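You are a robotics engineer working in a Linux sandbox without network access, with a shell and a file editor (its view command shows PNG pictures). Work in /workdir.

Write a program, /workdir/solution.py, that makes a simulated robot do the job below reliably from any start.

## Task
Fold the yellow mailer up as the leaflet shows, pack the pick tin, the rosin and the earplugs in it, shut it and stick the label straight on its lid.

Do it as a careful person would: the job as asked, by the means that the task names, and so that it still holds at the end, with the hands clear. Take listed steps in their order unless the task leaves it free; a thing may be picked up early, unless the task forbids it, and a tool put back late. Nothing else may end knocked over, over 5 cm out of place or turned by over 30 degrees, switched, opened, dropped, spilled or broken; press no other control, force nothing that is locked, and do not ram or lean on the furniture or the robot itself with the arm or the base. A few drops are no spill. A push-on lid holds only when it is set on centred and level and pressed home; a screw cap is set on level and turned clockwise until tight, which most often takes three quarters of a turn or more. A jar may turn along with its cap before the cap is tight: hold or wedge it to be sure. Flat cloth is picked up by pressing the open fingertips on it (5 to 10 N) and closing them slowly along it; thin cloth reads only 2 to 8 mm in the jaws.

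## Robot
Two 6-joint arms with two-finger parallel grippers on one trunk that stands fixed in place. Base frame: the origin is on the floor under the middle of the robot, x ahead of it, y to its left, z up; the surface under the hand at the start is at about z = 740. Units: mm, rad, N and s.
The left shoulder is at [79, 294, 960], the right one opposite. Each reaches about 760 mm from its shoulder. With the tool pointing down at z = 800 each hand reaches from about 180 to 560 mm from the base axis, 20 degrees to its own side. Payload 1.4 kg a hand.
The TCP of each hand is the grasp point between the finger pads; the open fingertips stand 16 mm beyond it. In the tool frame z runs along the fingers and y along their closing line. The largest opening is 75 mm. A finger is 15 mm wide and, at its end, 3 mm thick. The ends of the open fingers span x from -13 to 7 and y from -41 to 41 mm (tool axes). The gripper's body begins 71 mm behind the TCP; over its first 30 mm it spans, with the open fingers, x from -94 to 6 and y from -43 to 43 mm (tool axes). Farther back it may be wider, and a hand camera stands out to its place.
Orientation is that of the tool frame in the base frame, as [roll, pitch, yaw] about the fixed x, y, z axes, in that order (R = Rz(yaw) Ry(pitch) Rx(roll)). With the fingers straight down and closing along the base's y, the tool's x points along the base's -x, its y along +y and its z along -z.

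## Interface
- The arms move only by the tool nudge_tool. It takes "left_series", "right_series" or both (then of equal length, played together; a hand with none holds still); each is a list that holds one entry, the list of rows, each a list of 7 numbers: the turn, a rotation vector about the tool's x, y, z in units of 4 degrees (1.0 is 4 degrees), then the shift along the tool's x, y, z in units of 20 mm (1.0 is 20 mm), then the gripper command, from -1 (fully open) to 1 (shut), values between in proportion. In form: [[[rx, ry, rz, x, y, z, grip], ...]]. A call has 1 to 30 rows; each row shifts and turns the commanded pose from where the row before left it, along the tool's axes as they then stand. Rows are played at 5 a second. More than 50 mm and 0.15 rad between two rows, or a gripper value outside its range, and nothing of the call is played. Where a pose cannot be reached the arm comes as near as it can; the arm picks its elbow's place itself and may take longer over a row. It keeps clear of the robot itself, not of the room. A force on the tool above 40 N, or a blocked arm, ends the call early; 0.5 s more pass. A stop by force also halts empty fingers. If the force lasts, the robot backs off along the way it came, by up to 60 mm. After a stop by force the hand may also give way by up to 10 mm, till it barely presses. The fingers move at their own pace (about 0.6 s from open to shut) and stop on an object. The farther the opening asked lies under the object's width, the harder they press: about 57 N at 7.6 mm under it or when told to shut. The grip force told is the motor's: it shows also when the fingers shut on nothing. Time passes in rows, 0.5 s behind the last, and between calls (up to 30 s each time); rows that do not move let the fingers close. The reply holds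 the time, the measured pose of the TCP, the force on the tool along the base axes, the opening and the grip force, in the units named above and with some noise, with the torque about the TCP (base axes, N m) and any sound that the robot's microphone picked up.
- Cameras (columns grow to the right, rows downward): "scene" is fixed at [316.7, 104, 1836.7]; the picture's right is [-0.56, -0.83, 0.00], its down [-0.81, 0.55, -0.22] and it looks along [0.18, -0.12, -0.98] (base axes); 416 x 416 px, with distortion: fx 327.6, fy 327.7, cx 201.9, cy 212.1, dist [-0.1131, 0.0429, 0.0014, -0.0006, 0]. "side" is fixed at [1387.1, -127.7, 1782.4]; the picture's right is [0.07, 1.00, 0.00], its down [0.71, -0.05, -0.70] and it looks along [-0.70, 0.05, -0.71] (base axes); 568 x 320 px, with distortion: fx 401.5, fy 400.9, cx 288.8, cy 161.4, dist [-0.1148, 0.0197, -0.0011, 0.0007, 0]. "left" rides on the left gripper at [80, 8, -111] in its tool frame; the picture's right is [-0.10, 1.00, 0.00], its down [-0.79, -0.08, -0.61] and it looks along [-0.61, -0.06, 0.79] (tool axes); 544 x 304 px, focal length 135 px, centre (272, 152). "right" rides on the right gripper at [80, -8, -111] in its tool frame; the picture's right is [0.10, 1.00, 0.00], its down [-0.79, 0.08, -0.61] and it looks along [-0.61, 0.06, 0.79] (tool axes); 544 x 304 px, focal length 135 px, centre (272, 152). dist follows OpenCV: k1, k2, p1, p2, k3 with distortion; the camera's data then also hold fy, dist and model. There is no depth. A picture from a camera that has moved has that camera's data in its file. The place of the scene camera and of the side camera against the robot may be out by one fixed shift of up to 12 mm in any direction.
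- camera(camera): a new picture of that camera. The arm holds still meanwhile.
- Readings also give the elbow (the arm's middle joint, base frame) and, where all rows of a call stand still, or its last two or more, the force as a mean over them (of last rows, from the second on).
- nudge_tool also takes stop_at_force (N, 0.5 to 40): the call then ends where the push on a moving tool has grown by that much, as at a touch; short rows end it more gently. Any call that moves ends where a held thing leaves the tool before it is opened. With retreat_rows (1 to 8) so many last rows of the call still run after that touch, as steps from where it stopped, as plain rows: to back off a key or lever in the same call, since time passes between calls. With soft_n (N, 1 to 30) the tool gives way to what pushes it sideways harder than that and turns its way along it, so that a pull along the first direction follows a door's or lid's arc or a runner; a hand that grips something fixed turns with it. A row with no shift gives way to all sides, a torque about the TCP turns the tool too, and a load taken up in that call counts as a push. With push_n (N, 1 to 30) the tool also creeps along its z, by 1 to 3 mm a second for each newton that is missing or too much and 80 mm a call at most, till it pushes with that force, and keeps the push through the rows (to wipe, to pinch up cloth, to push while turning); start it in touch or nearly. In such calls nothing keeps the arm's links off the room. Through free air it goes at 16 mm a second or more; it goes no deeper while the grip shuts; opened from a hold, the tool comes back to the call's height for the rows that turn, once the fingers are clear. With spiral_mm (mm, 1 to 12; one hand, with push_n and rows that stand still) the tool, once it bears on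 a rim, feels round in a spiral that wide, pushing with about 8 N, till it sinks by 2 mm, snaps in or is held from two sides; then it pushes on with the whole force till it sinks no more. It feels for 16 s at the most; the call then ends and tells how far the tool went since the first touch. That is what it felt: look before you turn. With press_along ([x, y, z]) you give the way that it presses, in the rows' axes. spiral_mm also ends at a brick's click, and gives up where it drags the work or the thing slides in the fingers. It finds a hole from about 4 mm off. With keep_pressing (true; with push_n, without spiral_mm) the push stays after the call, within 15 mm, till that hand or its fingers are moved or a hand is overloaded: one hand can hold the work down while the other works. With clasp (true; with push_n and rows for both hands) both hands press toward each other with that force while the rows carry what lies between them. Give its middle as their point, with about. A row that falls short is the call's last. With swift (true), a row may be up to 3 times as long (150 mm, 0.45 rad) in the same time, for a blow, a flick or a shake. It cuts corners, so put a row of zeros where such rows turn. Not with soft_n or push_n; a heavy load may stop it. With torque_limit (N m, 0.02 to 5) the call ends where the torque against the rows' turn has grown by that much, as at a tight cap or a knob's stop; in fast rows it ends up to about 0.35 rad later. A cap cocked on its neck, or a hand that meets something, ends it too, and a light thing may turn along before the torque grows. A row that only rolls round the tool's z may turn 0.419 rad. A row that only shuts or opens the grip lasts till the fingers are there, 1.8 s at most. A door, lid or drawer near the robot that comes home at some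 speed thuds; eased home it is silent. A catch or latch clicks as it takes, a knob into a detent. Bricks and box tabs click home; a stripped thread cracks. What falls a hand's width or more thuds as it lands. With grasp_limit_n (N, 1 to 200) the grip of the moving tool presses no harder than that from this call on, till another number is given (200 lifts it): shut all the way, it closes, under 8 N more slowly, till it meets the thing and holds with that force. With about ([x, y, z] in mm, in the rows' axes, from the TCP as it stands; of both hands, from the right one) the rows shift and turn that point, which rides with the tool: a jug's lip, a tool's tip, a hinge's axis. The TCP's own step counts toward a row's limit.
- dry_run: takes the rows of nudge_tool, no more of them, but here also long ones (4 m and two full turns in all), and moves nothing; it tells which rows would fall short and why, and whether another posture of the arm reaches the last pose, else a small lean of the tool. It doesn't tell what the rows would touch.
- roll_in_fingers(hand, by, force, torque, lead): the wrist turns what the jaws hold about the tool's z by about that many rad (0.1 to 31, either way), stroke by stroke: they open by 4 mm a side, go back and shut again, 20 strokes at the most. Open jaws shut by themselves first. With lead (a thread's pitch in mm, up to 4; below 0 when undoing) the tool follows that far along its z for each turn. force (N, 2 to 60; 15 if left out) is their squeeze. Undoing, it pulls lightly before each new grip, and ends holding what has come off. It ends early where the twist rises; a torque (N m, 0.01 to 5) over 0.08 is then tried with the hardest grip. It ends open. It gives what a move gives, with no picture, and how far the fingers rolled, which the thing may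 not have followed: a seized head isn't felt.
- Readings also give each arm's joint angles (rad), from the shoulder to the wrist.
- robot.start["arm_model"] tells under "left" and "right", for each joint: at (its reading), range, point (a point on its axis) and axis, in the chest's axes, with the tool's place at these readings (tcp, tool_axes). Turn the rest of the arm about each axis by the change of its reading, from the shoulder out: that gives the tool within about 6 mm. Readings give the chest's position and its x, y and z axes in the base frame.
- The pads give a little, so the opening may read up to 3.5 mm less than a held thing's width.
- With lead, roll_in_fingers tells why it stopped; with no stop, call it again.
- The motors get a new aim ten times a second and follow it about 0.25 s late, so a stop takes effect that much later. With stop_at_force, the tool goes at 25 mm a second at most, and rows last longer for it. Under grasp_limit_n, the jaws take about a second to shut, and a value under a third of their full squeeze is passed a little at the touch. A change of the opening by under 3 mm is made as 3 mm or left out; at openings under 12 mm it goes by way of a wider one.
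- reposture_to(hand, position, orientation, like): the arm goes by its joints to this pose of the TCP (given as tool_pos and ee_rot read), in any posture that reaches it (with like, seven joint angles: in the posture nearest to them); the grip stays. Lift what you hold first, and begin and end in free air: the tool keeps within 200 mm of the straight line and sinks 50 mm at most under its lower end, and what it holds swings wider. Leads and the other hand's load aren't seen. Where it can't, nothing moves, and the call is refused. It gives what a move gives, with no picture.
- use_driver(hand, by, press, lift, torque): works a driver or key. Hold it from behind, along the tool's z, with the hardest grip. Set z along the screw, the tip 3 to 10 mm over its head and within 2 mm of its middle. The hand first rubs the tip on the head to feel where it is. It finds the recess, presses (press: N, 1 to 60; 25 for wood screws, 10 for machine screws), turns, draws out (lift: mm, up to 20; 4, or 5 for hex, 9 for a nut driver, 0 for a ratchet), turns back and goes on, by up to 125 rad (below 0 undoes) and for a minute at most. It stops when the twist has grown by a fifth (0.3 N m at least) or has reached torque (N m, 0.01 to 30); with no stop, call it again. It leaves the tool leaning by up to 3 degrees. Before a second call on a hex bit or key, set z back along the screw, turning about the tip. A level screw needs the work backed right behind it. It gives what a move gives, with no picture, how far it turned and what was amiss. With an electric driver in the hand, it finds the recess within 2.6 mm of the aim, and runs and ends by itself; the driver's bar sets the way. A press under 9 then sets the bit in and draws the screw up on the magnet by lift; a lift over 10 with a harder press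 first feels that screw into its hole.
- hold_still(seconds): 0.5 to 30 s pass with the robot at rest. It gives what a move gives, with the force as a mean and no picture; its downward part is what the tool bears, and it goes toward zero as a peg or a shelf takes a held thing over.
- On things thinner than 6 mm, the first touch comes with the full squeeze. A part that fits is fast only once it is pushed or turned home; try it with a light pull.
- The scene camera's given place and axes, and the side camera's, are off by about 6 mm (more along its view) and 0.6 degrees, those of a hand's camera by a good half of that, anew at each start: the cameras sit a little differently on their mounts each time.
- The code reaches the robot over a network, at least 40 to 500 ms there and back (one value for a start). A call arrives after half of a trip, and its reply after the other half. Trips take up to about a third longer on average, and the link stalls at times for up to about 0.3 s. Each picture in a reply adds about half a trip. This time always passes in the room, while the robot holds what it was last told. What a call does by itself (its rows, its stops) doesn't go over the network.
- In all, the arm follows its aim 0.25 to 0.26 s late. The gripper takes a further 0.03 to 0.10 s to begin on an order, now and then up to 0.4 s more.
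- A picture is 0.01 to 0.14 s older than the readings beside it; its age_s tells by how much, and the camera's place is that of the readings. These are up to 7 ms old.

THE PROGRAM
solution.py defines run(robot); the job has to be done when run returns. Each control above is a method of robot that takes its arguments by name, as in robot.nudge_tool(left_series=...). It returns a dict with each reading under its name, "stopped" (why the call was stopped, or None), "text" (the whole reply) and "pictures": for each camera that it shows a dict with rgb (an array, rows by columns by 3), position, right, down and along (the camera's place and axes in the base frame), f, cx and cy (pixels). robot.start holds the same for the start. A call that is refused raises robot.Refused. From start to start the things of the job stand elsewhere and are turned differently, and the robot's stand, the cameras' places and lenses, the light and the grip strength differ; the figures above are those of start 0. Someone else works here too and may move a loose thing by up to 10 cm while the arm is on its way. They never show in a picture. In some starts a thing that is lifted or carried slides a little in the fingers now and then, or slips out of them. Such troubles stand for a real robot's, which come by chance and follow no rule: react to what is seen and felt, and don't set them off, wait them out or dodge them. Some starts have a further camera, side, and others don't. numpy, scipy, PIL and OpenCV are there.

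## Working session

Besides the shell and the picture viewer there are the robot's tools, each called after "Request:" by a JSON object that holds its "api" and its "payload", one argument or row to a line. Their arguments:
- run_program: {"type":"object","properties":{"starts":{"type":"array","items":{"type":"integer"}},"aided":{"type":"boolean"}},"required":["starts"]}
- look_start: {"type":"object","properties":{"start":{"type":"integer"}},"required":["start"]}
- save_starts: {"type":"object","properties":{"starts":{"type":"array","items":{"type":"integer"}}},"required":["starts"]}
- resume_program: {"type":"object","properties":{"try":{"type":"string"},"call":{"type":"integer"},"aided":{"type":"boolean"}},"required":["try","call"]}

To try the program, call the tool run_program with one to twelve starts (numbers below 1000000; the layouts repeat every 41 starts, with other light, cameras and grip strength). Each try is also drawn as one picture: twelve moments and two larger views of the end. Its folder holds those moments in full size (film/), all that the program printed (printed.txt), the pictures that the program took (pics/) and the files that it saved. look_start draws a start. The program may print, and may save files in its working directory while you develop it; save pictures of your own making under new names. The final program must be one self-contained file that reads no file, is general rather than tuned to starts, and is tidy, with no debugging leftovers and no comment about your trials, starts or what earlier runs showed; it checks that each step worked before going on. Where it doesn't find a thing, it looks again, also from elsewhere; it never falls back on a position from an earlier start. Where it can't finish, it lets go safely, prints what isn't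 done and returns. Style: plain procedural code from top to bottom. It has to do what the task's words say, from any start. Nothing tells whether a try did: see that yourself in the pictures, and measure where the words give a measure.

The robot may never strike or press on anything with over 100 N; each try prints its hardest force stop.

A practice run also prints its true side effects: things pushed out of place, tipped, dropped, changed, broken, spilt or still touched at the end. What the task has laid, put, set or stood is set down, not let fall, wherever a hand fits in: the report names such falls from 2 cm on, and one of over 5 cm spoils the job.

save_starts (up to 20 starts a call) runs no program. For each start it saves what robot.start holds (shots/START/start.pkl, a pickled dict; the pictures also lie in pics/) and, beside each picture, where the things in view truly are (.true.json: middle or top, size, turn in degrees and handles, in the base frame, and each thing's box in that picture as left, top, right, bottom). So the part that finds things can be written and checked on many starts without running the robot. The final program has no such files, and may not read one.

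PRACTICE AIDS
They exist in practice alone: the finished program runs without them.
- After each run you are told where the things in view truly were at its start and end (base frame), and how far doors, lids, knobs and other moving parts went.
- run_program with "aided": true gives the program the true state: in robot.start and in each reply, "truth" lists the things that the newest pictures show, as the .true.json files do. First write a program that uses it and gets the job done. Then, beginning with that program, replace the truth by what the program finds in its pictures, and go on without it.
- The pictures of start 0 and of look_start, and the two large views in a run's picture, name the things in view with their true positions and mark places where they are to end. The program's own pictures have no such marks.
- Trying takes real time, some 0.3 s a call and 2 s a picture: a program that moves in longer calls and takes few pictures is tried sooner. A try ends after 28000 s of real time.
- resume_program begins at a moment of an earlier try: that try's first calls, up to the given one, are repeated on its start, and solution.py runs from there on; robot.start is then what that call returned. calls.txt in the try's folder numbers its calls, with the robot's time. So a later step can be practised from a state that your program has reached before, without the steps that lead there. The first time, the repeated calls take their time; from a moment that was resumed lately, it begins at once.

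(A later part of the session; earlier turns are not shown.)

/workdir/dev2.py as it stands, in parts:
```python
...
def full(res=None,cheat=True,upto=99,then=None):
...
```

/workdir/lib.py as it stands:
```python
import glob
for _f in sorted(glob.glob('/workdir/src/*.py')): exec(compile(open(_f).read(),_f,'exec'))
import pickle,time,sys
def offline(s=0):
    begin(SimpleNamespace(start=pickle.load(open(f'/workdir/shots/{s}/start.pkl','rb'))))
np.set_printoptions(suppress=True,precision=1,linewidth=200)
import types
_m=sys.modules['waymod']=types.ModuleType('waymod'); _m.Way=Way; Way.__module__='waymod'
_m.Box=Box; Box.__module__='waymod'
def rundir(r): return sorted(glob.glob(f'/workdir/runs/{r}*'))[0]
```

```bash
cd /workdir && cat src/10_motion.py src/20_vision.py
```

```text
"""Fold the mailer, pack it, shut it and label it.

Lengths are in mm, forces in N, angles of poses and creases in degrees.
"""
import contextlib
import itertools
import re
from collections import namedtuple
from types import SimpleNamespace

import cv2
import numpy as np
from scipy.ndimage import map_coordinates
from scipy.sparse.csgraph import dijkstra
from scipy.spatial.distance import cdist
from scipy.spatial.transform import Rotation

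HANDS = ('left', 'right')
SIDE = {'left': 1, 'right': -1}
OTHER = {'left': 'right', 'right': 'left'}
TABLE = 740.0
UP = np.array([0.0, 0.0, 1.0])

S = SimpleNamespace()  # the robot and all that is known so far


class Mishap(Exception):
    """A move did not go as planned; its step may be tried again."""


class OutOfReach(Mishap):
    """The robot came only as near to a pose as it could."""


class GiveUp(Exception):
    """A step of the job cannot be done."""


# ---------------------------------------------------------------- geometry

def turn(axis, rad):
    x, y, z = axis
    k = np.array([[0, -z, y], [z, 0, -x], [-y, x, 0]])
    return np.eye(3) + np.sin(rad) * k + (1 - np.cos(rad)) * k @ k


def rot_x(deg):
    return turn((1, 0, 0), np.radians(deg))


def rot_y(deg):
    return turn((0, 1, 0), np.radians(deg))


def rot_z(deg):
    return turn((0, 0, 1), np.radians(deg))


def from_vector(vector):
    size = np.linalg.norm(vector)
    return turn(vector / size, size) if size > 1e-12 else np.eye(3)


def to_vector(rot):
    return Rotation.from_matrix(rot).as_rotvec()


def vec(*values):
    return np.array(values, float)


def unit(vector):
    return vector / np.linalg.norm(vector, axis=-1, keepdims=True).clip(1e-9)


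def limited(vector, size):
    return unit(vector) * min(np.linalg.norm(vector), size)


def cos(deg):
    return np.cos(np.radians(deg))


def sin(deg):
    return np.sin(np.radians(deg))


def wrap(deg, period=360):
    return (deg + period / 2) % period - period / 2


def between(*keys, parts=5):
    return [values for start, end in zip(keys, keys[1:]) for values in np.linspace(start, end, parts + 1)[1:]]


def tool(yaw=0, tilt=0, roll=0, spin=0):
    """Tool pointing down, its fingers tilted ahead and rolled to the left, all turned by yaw."""
    return rot_z(yaw) @ rot_x(roll) @ rot_y(-tilt) @ np.diag([-1.0, 1, -1]) @ rot_z(spin)


# ---------------------------------------------------------------- arms

JOINTS = [0, 1, 3, 4, 5, 6]                         # the readings that belong to real joints
STIFFNESS = vec(80, 80, 80, 10, 10, 10)             # N m / rad
STICTION = vec(4.5, 14, 11, 7, 7.5, 7) / 1000       # rad by which a joint trails its aim
TIP = vec(0, 0, 14)                                 # end of the shut fingers in the tool frame
EYE, GAZE = vec(80, 0, -111), vec(-0.61, 0, 0.79)   # place and axis of the hand's camera in the tool frame
OPEN, SHUT = 75, 0
SLACK = 15                                          # degrees that the tool may be off where a joint is at its end
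POSTURES = vec(0.5, 0.7, 1.4, 0.7, 1.57, 1.2), vec(0.5, 0.7, 1.4, 0.7, 1.57, -1.2)

Way = namedtuple('Way', 'point rot force tip jaws', defaults=((0, 0, 0), TIP, None))
Box = namedtuple('Box', 'middle yaw size')
STAND = Box(vec(0, 0, 825), 0, (320, 900, 50))      # the plate that carries the arms


def read_arm(hand):
    model = S.reading['arm_model'][hand]
    chest = np.array(S.reading['chest position'])
    return SimpleNamespace(
        at=np.array(model['at'])[JOINTS], limits=np.array(model['range'])[JOINTS],
        points=np.array(model['point'])[JOINTS] + chest, axes=unit(np.array(model['axis'])[JOINTS]),
        tcp=np.array(model['tcp']) + chest, rot=Rotation.from_matrix(np.array(model['tool_axes']).T).as_matrix(),
        aim=read_pose(hand), astray=False, offset=np.zeros(6), mount=np.zeros(6),
        opening=OPEN, load=[], source=None, holding=None)


def forward(hand, q):
    """Place, orientation and Jacobian of the TCP."""
    arm = S.arm[hand]
    rot, shift, points, axes = np.eye(3), np.zeros(3), [], []
    for point, axis, angle in zip(arm.points, arm.axes, q - arm.at):
        points.append(rot @ point + shift)
        axes.append(rot @ axis)
        rot = rot @ turn(axis, angle)
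        shift = points[-1] - rot @ point
    tcp = rot @ arm.tcp + shift
    return tcp, rot @ arm.rot, np.vstack([np.cross(axes, tcp - points).T, np.transpose(axes)])


def joint_range(hand):
    arm = S.arm[hand]
    return (arm.limits + arm.offset[:, None] + [0.03, -0.03]).T


def clear_of_stand(way):
    """The way with the tool leaning ahead as far as its camera needs to keep off the robot's stand."""
    lever = way.rot @ (EYE - way.tip)
    eye = way.point + lever
    lack = STAND.size[0] / 2 + 47 - max(0, eye[2] - 885) - eye[0]
    return way._replace(rot=rot_y(np.degrees(max(lack, 0) / max(lever[2], 60))) @ way.rot)


def joints_for(hand, way, near=None, slack=SLACK):
    """Joint angles that put the tip at its point, with the tool turned as asked or at most slack degrees
    otherwise; None where there are none."""
    low, high = joint_range(hand)
    way, best = clear_of_stand(way), (slack, None)
    for q in (S.arm[hand].goal if near is None else near, *POSTURES):
        for count in range(40):
            tcp, rot, jacobian = forward(hand, q)
            miss, twist = way.point - tcp - rot @ way.tip, to_vector(way.rot @ rot.T)
            weight, damping = (200, 25) if count < 8 else (25, 500)
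            jacobian = np.vstack([jacobian[:3] + np.cross(jacobian[3:].T, rot @ way.tip).T, weight * jacobian[3:]])
            for _ in range(2):
                change = np.linalg.solve(jacobian.T @ jacobian + damping * np.eye(6),
                                         jacobian.T @ np.r_[miss, weight * twist])
                jacobian[:, ((q <= low) & (change < 0)) | ((q >= high) & (change > 0))] = 0
            if np.abs(change).max() < 2e-4 and (count > 8 or np.linalg.norm(twist) < 1e-3):
                break
            q = np.clip(q + change * min(1, 0.4 / np.abs(change).max()), low, high)
        askew = np.degrees(np.linalg.norm(twist))
        if np.linalg.norm(miss) < 1.5 and askew < best[0]:
            best = askew, q
            if near is not None or askew < 1:
                break
    return best[1]


def read_joints(hand):
    return np.array(S.reading[hand + '_joint angles'])[JOINTS]


def read_pose(hand):
    return (np.array(S.reading[hand + '_tool_pos']),
            Rotation.from_euler('xyz', S.reading[hand + '_ee_rot']).as_matrix())


def where(hand, tip=TIP):
    """Where a point of the tool really is, and how the tool is turned."""
    tcp, rot, _ = forward(hand, read_joints(hand) + S.arm[hand].offset)
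    return Way(tcp + rot @ tip, rot, tip=tip)


def lag(hand):
    """The way from the fingertips to where they are meant to be."""
    tcp, rot, _ = forward(hand, S.arm[hand].goal)
    return tcp + rot @ TIP - where(hand).point


def felt(hand):
    return np.array(S.reading.get(hand + '_mean force', S.reading[hand + '_contact_force']))


def opening(hand):
    return S.reading[hand + '_opening']


def take_over(hand):
    """Plan on from where the arm has come to rest."""
    arm = S.arm[hand]
    arm.goal, arm.force, arm.drift = read_joints(hand) + arm.offset, np.zeros(3), np.zeros(6)


def motor_aim(hand, motors):
    arm = S.arm[hand]
    return *forward(hand, np.clip(motors, *(arm.limits + [0.005, -0.005]).T))[:2], arm.opening


def aim_for(hand, q, force, tip):
    """The pose to command so that the soft arm rests at q while its tip pushes with this force."""
    arm = S.arm[hand]
    arm.drift = np.clip(arm.drift + (q - arm.goal) / 0.004, -1, 1)
    arm.goal, arm.force = q, force
    _, rot, jacobian = forward(hand, q)
    torque = (jacobian[:3].T @ force + jacobian[3:].T @ np.cross(rot @ tip, force)) / 1000
    motors = q - arm.offset + torque / STIFFNESS + arm.drift * STICTION
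    return motor_aim(hand, motors)


def plan(hand, ways, step):
    """Aims that lead the tip along straight lines through these ways."""
    arm, aims = S.arm[hand], []
    for way in ways:
        arm.opening = arm.opening if way.jaws is None else way.jaws
        tcp, rot, _ = forward(hand, arm.goal)
        point, force, swing = tcp + rot @ way.tip, arm.force, to_vector(rot.T @ way.rot)
        rows = np.linalg.norm([way.point - point, swing, way.force - force], axis=1) / (step, 0.1, 4)
        rows = max(1, int(np.ceil(rows.max() - 0.02)))
        for share in np.arange(1, rows + 1) / rows:
            between = Way(point + share * (way.point - point), rot @ from_vector(share * swing), tip=way.tip)
            q = joints_for(hand, between, arm.goal)
            if q is None or np.abs(q - arm.goal).max() > 0.7:
                take_over(hand)
                raise Mishap(f'the {hand} hand cannot reach {np.round(between.point)}')
            aims.append(aim_for(hand, q, force + share * (way.force - force), way.tip))
    return aims


def in_steps(hand, aims):
    """These aims, with more in between where a row cannot go that far."""
    steps, (start, facing) = [], S.arm[hand].aim
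    for tcp, rot, jaws in aims:
        swing = to_vector(facing.T @ rot)
        parts = int(max(np.linalg.norm(tcp - start) / 49, np.linalg.norm(swing) / 0.147)) + 1
        steps += [(start + share * (tcp - start), facing @ from_vector(share * swing), jaws)
                  for share in np.arange(1, parts + 1) / parts]
        start, facing = tcp, rot
    return steps


def row_to(hand, tcp, rot, jaws):
    (start, facing), S.arm[hand].aim = S.arm[hand].aim, (tcp, rot)
    return [*(np.degrees(to_vector(facing.T @ rot)) / 4).tolist(), *(facing.T @ (tcp - start) / 20).tolist(),
            float(1 - 2 * jaws / OPEN)]


def play(aims, rest=0, **options):
    """Play the aims of one or both hands. Any stop takes the aims of both hands away,
    so a hand that holds something down is given its own back."""
    moving, trouble = list(aims), None
    while any(aims.values()) or rest:
        aims = {hand: in_steps(hand, aims[hand]) for hand in aims}
        count, rest = max(map(len, aims.values())) + rest, 0
        for hand, steps in aims.items():
            steps += (steps[-1:] or [(*S.arm[hand].aim, S.arm[hand].opening)]) * (count - len(steps))
        S.reading = S.robot.nudge_tool(**options, **{hand + '_series': [[row_to(hand, *aim) for aim in steps[:30]]]
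                                                     for hand, steps in aims.items()})
        S.clicks += S.reading['text'].count('click')
        stop = S.reading['stopped']
        lost = re.search(r'row (\d+).*held thing left', stop or '')
        aims = {hand: steps[int(lost[1]) - 1 if lost else 30:] for hand, steps in aims.items()}
        if stop:
            for hand in HANDS:
                aims.setdefault(hand, [] if trouble else [(*S.arm[hand].aim, S.arm[hand].opening)])
                S.arm[hand].aim, S.arm[hand].astray = read_pose(hand), True
        if not lost and (stop or 'out of reach' in S.reading['text']):
            for hand in HANDS if trouble else moving:
                S.arm[hand].aim, S.arm[hand].astray = read_pose(hand), True
                take_over(hand)
            aims = {hand: aims[hand] for hand in aims if not trouble and hand not in moving}
            trouble, options = Mishap(stop) if stop else OutOfReach('a pose was out of reach'), {}
    if trouble:
        raise trouble


def renew_aim(hand):
    """Rows are steps from the robot's own aim, which a stop leaves only roughly known. In free air it is set anew."""
    tcp, rot = S.arm[hand].aim
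    with contextlib.suppress(S.robot.Refused):
        S.reading = S.robot.reposture_to(hand=hand, position=tcp.tolist(), like=S.reading[hand + '_joint angles'],
                                         orientation=Rotation.from_matrix(rot).as_euler('xyz').tolist())
        S.arm[hand].astray = bool(S.reading['stopped'])


def move(hand, *ways, step=30, rest=0, jaws=None, **options):
    """Lead the tip along straight lines, by step mm a row."""
    if jaws is not None:
        S.arm[hand].opening = jaws
    play({hand: plan(hand, ways, step)}, rest, **options)


def plan_swing(hand, ways):
    """Aims that turn all joints evenly from way to way."""
    arm, aims = S.arm[hand], []
    for way in ways:
        start, end = arm.goal, joints_for(hand, way)
        if end is None:
            take_over(hand)
            raise Mishap(f'the {hand} hand cannot reach {np.round(way.point)}')
        rows = int(np.linalg.norm((end - start) * vec(1.3, 1, 1, 1, 1, 1)) / 0.12) + 1
        aims += [aim_for(hand, start + (end - start) * row / rows, np.zeros(3), TIP) for row in range(1, rows + 1)]
    return aims


def swing(hand, *ways, rest=0, jaws=None):
    """Go through free air."""
    if jaws is not None:
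        S.arm[hand].opening = jaws
    play({hand: plan_swing(hand, ways)}, rest)


def settle(hand, within=1.5):
    """Take up what the joints' friction has left of the last move."""
    arm = S.arm[hand]
    for _ in range(3):
        miss = arm.goal - arm.offset - read_joints(hand)
        if np.linalg.norm(forward(hand, arm.goal)[0] - where(hand, np.zeros(3)).point) < within:
            return
        off = np.abs(miss) > 0.002
        onward = arm.drift * miss > 0
        drift = np.where(onward, arm.drift + miss / STICTION, 0.9 * np.sign(miss))
        arm.drift = np.where(off, drift, 0).clip(-2.5, 2.5)
        play({hand: [motor_aim(hand, arm.goal - arm.offset + arm.drift * STICTION)]}, rest=1)


def follow(hand, ways, across, extra=0):
    """Take the ways one by one; while a load keeps the tip off its place along the direction across, push harder.
    Gives the extra force that it has come to."""
    for way in ways:
        move(hand, way._replace(force=way.force + extra * across), step=10, rest=1)
        extra = np.clip(extra + (way.point - where(hand, way.tip).point) @ across / 9, -3, 3)
    return extra


def set_jaws(hand, width, rest=3, **options):
    S.arm[hand].opening = width
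    with contextlib.suppress(OutOfReach):
        play({hand: []}, rest, **options)


def wait(seconds):
    S.reading = S.robot.hold_still(seconds=seconds)


def begin(robot):
    S.robot, S.reading = robot, robot.start
    S.arm = {hand: read_arm(hand) for hand in HANDS}
    S.things, S.clicks, S.latched, S.fallen, S.rubbed = {'stand': STAND}, 0, [], set(), False
    for hand in HANDS:
        take_over(hand)


# ---------------------------------------------------------------- the mailer
# Its frame: origin on the table under the middle of the bottom, x toward the lid, y to the left.

CARD = 3.0
DEPTH, WIDTH, HEIGHT = 59.0, 103.4, 74.0    # from the middle to the bottom's creases; height of a wall
TOP = HEIGHT + 1                            # of the shut lid

Panel = namedtuple('Panel', 'parent crease outward outline')


def mirrored(half):
    return half + [(x, -y) for x, y in reversed(half)]


def cut_blank():
    """The panels of the flat blank, each after the one that it hangs on."""
< truncated lines 390-507 >
...p.cross(sight, view.axes[:, 1] + 0.01))
                ring = [centre + turn(unit(sight), angle) @ across for angle in np.arange(0, 6.2, 0.7)]
                cv2.fillConvexPoly(mask, project(view, np.array(ring)).astype(np.int32), 1)
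    return mask > 0


def camera_pose(view, offset, mount):
    tcp, rot, _ = forward(view.camera, view.joints + offset)
    return tcp + rot @ (view.seat[0] + mount[:3]), rot @ from_vector(mount[3:]) @ view.seat[1]


def snap(camera):
    return develop(camera, S.robot.camera(camera=camera)['pictures'][camera])


def project(view, points, pose=None):
    place, axes = pose or (view.place, view.axes)
    local = (points - place) @ axes
    flat = local[..., :2] / np.maximum(local[..., 2:], 1e-3)
    if view.lens is not None:
        square = np.minimum((flat ** 2).sum(axis=-1, keepdims=True), 1.5)
        flat = flat * (1 + view.lens[0] * square + view.lens[1] * square ** 2)
    return (flat * view.focus + view.centre).clip(-5000, 5000)


def sample(image, pixels):
    return map_coordinates(image, [pixels[..., 1], pixels[..., 0]], output=np.float32, order=1, cval=np.nan)


def peak(strength, steps, reach):
    """For each line of samples, where its strongest edge lies, and how strong it is."""
    best = (strength / (1 + (steps / reach) ** 2)).argmax(axis=1)
    weight = strength ** 2 * (np.abs(np.arange(len(steps)) - best[:, None]) <= 2)
    return (weight * steps).sum(axis=1) / (weight.sum(axis=1) + 1e-9), strength[np.arange(len(best)), best]


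def least_squares(residual, start, spread, scale, rounds=4):
    """Robust fit of parameters that are known to lie near zero by about spread; also gives their doubt."""
    values = start
    for _ in range(rounds):
        miss = residual(values)
        slope = np.array([residual(values + step) - miss for step in np.diag(spread * 1e-3)]).T * 1e3
        weight = 1 / (1 + (miss / scale) ** 2) / scale ** 2
        normal = slope.T @ (slope * weight[:, None]) + np.eye(len(values))
        values = values - spread * np.linalg.solve(normal, slope.T @ (weight * miss) + values / spread)
    return values, spread * np.sqrt(np.diag(np.linalg.inv(normal)))


def outline_in(view, mailer, pose=None):
    """The mailer's visible edge points: their numbers, places in the blank, pixels, outward directions
    in the picture, and whether more card lies behind them."""
    place, axes = pose or (view.place, view.axes)
    middle = placed(mailer, EDGE_PANEL, EDGE_POINT)
    out, up = (placed(mailer, EDGE_PANEL, EDGE_POINT + way) - middle for way in (EDGE_NORMAL, UP))
    along = np.cross(out, up)
    across = unit(np.cross(along, middle - place))
    across *= np.sign((across * out).sum(axis=1))[:, None]
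    lift = np.sign(((place - middle) * up).sum(axis=1))[:, None] * CARD / 2
    points = middle + up * lift
    pixels = project(view, points, pose)
    tangent = unit(project(view, points + along, pose) - pixels)
    normal = project(view, points + across, pose) - pixels
    normal = unit(normal - tangent * (normal * tangent).sum(axis=1)[:, None])
    distance = np.linalg.norm(points - place, axis=1)
    hidden = (card_hits(mailer, place, points) < 1 - 6 / distance).any(axis=0)
    beyond = card_hits(mailer, place, points + across * (2 + distance[:, None] / 100))
    rots, shifts = (np.array(part)[beyond.argmin(axis=0)] for part in zip(*unfold(mailer).values()))
    backed = np.isfinite(beyond.min(axis=0))
    joined = backed & (np.abs(((points - shifts) * rots[:, :, 2]).sum(axis=1)) < 10)
    keep = ~hidden & ~joined & ((points - place) @ axes[:, 2] > 20) & (sample(view.free, pixels) > 0.5)
    return EDGE_PANEL[keep], (EDGE_POINT + UP * lift)[keep], pixels[keep], normal[keep], backed[keep]


def match_outline(view, mailer, reach, pose=None):
    """Find the mailer's edges within reach pixels of where they are expected: the silhouette by the end of
    the yellow and, from near by, edges in front of more card by the change of shade."""
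    numbers, points, pixels, normals, backed = outline_in(view, mailer, pose)
    steps = np.arange(-reach - 2, reach + 3.1, 0.5)
    lines = pixels[:, None] + normals[:, None] * steps[:, None]
    chroma, bright = sample(view.chroma, lines), sample(view.bright, lines)
    yellow = sample(view.yellow, lines) > 0.5
    border = yellow[:, :-10] & ~yellow[:, 10:] & (sample(view.free, lines) > 0.5)[:, 7:-3]
    fall = np.nan_to_num(chroma[:, 3:-7] - chroma[:, 5:-5]).clip(0)
    shade = np.nan_to_num(np.abs(bright[:, 3:-7] - bright[:, 5:-5])) * (reach < 5)
    shift, strength = peak(np.where(backed[:, None], shade * (yellow[:, :-10] & yellow[:, 10:]), fall * border),
                           steps[4:-6], reach)
    good = strength > 8
    return numbers[good], points[good], (pixels + normals * shift[:, None])[good], normals[good]


def fit_camera(view, mailer):
    """Where the camera must be for its picture to show this mailer; None if it does not."""
    def moved(change):
        return view.place + change[:3], from_vector(change[3:]) @ view.axes

    def residual(change):
        return ((project(view, points, moved(change)) - pixels) * normals).sum(axis=1)

    change = np.zeros(6)
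    for reach in (20, 12, 7, 4, 2.5):
        numbers, points, pixels, normals = match_outline(view, mailer, reach, moved(change))
        if len(points) < 50:
            return None
        points = placed(mailer, numbers, points)
        change, _ = least_squares(residual, change, vec(30, 30, 30, 0.1, 0.1, 0.1), reach / 4)
    return moved(change) if np.median(np.abs(residual(change))) < 0.6 else None


def top_view(view, image, height, step):
    """An image laid out on the plane at this height: rows along x from 0, columns along y from -700."""
    x, y = np.meshgrid(np.arange(0, 900, step), np.arange(-700, 700, step), indexing='ij')
    return sample(image, project(view, np.dstack([x, y, np.full(x.shape, height)])))


def best_place(votes, step, outlines, yaws, border):
    """Where in a top view a shape has most votes for it and most against in the border around it.
    outlines gives its polygons for a yaw. Gives the score, up to 1, and x, y and yaw."""
    best = (-1, 0, 0, 0)
    for yaw in yaws:
        polygons = outlines(yaw)
        half = int((max(np.abs(polygon).max() for polygon in polygons) + border) / step) + 2
        shape = np.zeros((2 * half + 1, 2 * half + 1), np.float32)
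        for polygon in polygons:
            cv2.fillPoly(shape, [np.round(polygon[:, 1::-1] / step + half).astype(np.int32)], 1)
        pattern = 2 * shape - cv2.dilate(shape, np.ones((2 * border // step + 1,) * 2))
        padded = cv2.copyMakeBorder(votes.astype(np.float32), half, half, half, half, cv2.BORDER_CONSTANT)
        _, score, _, (column, row) = cv2.minMaxLoc(cv2.matchTemplate(padded, pattern, cv2.TM_CCORR))
        best = max(best, (score / np.abs(pattern).sum(), row * step, column * step - 700, yaw))
    return best


def find_blank(views):
    """The rough place of the flat blank, and how well it fits there."""
    def outlines(yaw):
        return [np.array(panel.outline) @ rot_z(yaw)[:2, :2].T for panel in PANELS.values()]

    votes = sum(np.nan_to_num(top_view(view, view.votes, TABLE, 5)) for view in views)
    score, *place = best_place(np.sign(votes), 5, outlines, range(-180, 180, 3), 25)
    return score, flat_mailer(*place)


def fit_arms(views, mailer):
    """Find the joints' zero errors and the cameras' seats from views of the flat blank.
    Gives the blank's place and the share of the views that agree."""
    def residual(values):
        shift, misses = vec(*values[24:26], 0), []
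        for view, (place, axes) in seen:
            own = values[:12] if view.camera == 'left' else values[12:24]
            model, facing = camera_pose(view, own[:6], own[6:])
            place, axes = middle + shift + rot_z(values[26]) @ (place - middle), rot_z(values[26]) @ axes
            misses += [place - model + 170 * (axes - facing)[:, 2], 250 * to_vector(axes @ facing.T)]
        return np.concatenate(misses)

    middle = vec(mailer['x'], mailer['y'], 0)
    seen = [(view, pose) for view in views if (pose := fit_camera(view, mailer))]
    if min(sum(view.camera == hand for view, _ in seen) for hand in HANDS) < 4:
        return mailer, 0
    own = [0.02, 0.015, 0.015, 0.03, 0.03, 0.03, 2, 2, 2, 0.007, 0.007, 0.007]
    values, spread = np.zeros(27), vec(*own, *own, 30, 30, 5)
    for scale in (20, 5, 1.5):
        values, _ = least_squares(residual, values, spread, scale, rounds=2)
    for hand, own in zip(HANDS, (values[:12], values[12:24])):
        S.arm[hand].goal = S.arm[hand].goal + own[:6] - S.arm[hand].offset
        S.arm[hand].offset, S.arm[hand].mount = own[:6], own[6:]
    agree = np.mean(np.abs(residual(values)).reshape(-1, 6).max(axis=1) < 6)
    return flat_mailer(*(vec(mailer['x'], mailer['y'], mailer['yaw']) + values[24:])), agree


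def search_place(views, mailer):
    """The mailer moved to where its silhouette has most yellow inside and least outside."""
    start = best = vec(mailer['x'], mailer['y'], mailer['yaw'])
    for step, count in ((20, 6), (6, 3)):
        mailer = {**mailer, **dict(zip(('x', 'y', 'yaw'), best))}
        shifts, turns = np.arange(-count, count + 1) * step, np.arange(-count, count + 1) * step / 4
        places = best + np.array(list(itertools.product(shifts, shifts, turns)))
        scores = -np.linalg.norm((places - start) * (1, 1, 3), axis=1) / 3000
        for view in views:
            numbers, points, _, normals, backed = (part[::3] for part in outline_in(view, mailer))
            local = placed({**mailer, 'x': 0, 'y': 0, 'yaw': 0}, numbers, points)
            points = np.tile([local @ rot_z(best[2] + angle).T for angle in turns], (len(shifts) ** 2, 1, 1))
            pixels = project(view, points + (places * (1, 1, 0))[:, None])
            votes = np.pad(cv2.GaussianBlur(view.votes, (0, 0), step / 5), 1)
            for side in (-1, 1):
                at = (pixels + side * step / 3 * normals + 1.5).astype(int).clip(0, np.array(votes.shape[::-1]) - 1)
                scores += votes[at[..., 1], at[..., 0]] @ np.where(backed, 0.5, -side) / 400
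        best = places[scores.argmax()]
    return {**mailer, **dict(zip(('x', 'y', 'yaw'), best))}


def misfits(view, states):
    """For each state of the mailer, how many pixels do not fit it: yellow ones beside the card, others
    on it, and ones of another shade than the rest of their panel. Only where the states differ is looked."""
    points = np.array([placed(state, EDGE_PANEL, EDGE_POINT) for state in states])
    moving = np.ptp(points, axis=0).max(axis=1) > 1
    region = np.zeros(view.bright.shape, np.uint8)
    cv2.fillConvexPoly(region, cv2.convexHull(project(view, points[:, moving]).reshape(-1, 2).astype(np.int32)), 1)
    rows, columns = np.nonzero(cv2.dilate(region, np.ones((9, 9))) & view.free & (view.bright > 30))
    stride = len(rows) // 1200 + 1
    rows, columns = rows[::stride], columns[::stride]
    rays = np.column_stack([(np.column_stack([columns, rows]) - view.centre) / view.focus, np.ones(len(rows))])
    yellow, shade, counts = view.yellow[rows, columns], np.log(view.bright[rows, columns]), []
    for state in states:
        hits = card_hits(state, view.place, view.place + rays @ view.axes.T)
        panels = np.where(np.isfinite(hits.min(axis=0)), hits.argmin(axis=0), -1)
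        counts.append(np.sum((panels >= 0) != yellow, dtype=float))
        for panel in np.unique(panels[yellow & (panels >= 0)]):
            own = shade[yellow & (panels == panel)]
            counts[-1] += (np.abs(own - np.median(own)) / 0.3).clip(0, 1).sum()
    return stride * np.array(counts)


def bent(mailer, name, angle):
    """The mailer with a crease at this angle. An inner wall shares a sharp bend with its rim."""
    if name.endswith('inner'):
        rim = 0.69 * max(0, angle - 50)
        return {**mailer, name: angle - rim, name.replace('inner', 'rim'): rim}
    return {**mailer, name: angle}


def search_creases(views, mailer, names):
    """The mailer with these creases at the angles that fit the views best."""
    for name in names:
        states = [bent(mailer, name, angle) for angle in range(*SWINGS.get(name.split()[-1], (0, 111)), 6)]
        if name.endswith('outer'):
            states = [bent(state, name.replace('outer', 'inner'), angle)
                      for state in states[:17:2] for angle in range(0, 181, 20)]
        if name == 'lid' and 'tuck' in names:
            states = [bent(state, 'tuck', angle) for state in states for angle in range(10, 111, 20)]
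        costs = sum(misfits(view, [mailer] + states) for view in views)
        mailer = states[costs[1:].argmin()] if costs[1:].min() < costs[0] - 20 else mailer
    return mailer


def refine(views, mailer, creases):
    """Fit the mailer's place and these creases to the edges in the views; each camera may be a little askew."""
    def changed(values):
        return {**mailer, **{name: mailer[name] + value for name, value in zip(names, values)}}

    def poses(values):
        askew = values[len(names):].reshape(-1, 3)
        return [(view.place, from_vector(vector) @ view.axes) for view, vector in zip(views, askew)]

    def residual(values):
        return np.concatenate([
            ((project(view, placed(changed(values), numbers, points), pose) - pixels) * normals).sum(axis=1)
            for view, pose, (numbers, points, pixels, normals) in zip(views, poses(values), matches)])

    names = ['x', 'y', 'yaw', *creases]
    spread = vec(8, 8, 3, *[4] * len(creases), *[0.001] * 3 * len(views))
    values = np.zeros(len(spread))
    for reach in (8, 4, 2.5):
        matches = [match_outline(view, changed(values), reach, pose) for view, pose in zip(views, poses(values))]
        values, _ = least_squares(residual, values, spread, max(1, reach / 3), rounds=2)
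    return changed(values)


def agreement(views, mailer):
    """The share of the mailer's silhouette that is seen where it should be."""
    seen = expected = 0
    for view in views:
        _, _, pixels, normals, backed = outline_in(view, mailer)
        inside, outside = (sample(view.votes, pixels + side * 3 * normals) for side in (-1, 1))
        seen, expected = seen + np.sum(~backed & (inside > 0) & (outside <= 0)), expected + np.sum(~backed)
    return seen / (expected + 20)


def track(views, mailer, changed):
    """The mailer as the views show it. changed names the creases that may be far from what is expected."""
    mailer = refine(views, search_place(views, mailer), ())
    for _ in range(3):
        before, mailer = mailer, search_creases(views, mailer, changed)
        if mailer is before:
            break
        mailer = refine(views, search_place(views, mailer), ())
    loose = [name for name in (*changed, 'front', 'back') if abs(mailer[name]) > 10] + ['lid'] * int(mailer['back'] > 30)
    return refine(views, mailer, list(dict.fromkeys(loose)))
```

```bash
cd /workdir && cat > solution.py <<'E'
exec(open('/workdir/dev2.py').read())
run=full(cheat=False)
E
cat fk.sh; timeout 560 ./fk.sh "1 12" "14 36" 2>&1 | tail -30
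```

```text
#!/bin/bash
# fk.sh "2 3" "8 9": offline job on two cores
(LIM=${LIM:--3} python fake2.py $1 > a.txt 2>&1 &  LIM=${LIM:--3} python fake2.py $2 > b.txt 2>&1; wait); cat a.txt b.txt | tr -d '\000' | grep -av "^ *$" | sed "s/attempt>//g; s/'[lr] raise_wall>pry[a-z>]* arm': -9,\? \?//g; s/'l [a-z_>]* forearm-card': -[0-9]*,\? \?//g; s/'//g; s/real [0-9]* cpu [0-9]*//" | cut -c1-330 | uniq
1 [385.  23.] end call 484 t 1167  
     {pushes: 3, raise_wall>put_at SLACK: 12, raise_wall>pinch SLACK: 17, raise_wall SLACK: 4, shut_lid>hand_tuck_over SLACK: 5}
12 [345.  34.] end call 492 t 1191  
     {pushes: 3, make_room>push_item>hold SLACK: 5, make_room>push_item SLACK: 5, }
14 [385.   0.] end call 486 t 1171  
     {pushes: 3, raise_wall>put_at SLACK: 12, raise_wall>pinch SLACK: 5, fold_ear>bend_over SLACK: 5}
36 [385.   0.] end call 479 t 1169  
     {pushes: 3, raise_wall>put_at SLACK: 12, raise_wall>pinch SLACK: 5, fold_ear>bend_over SLACK: 5}
```

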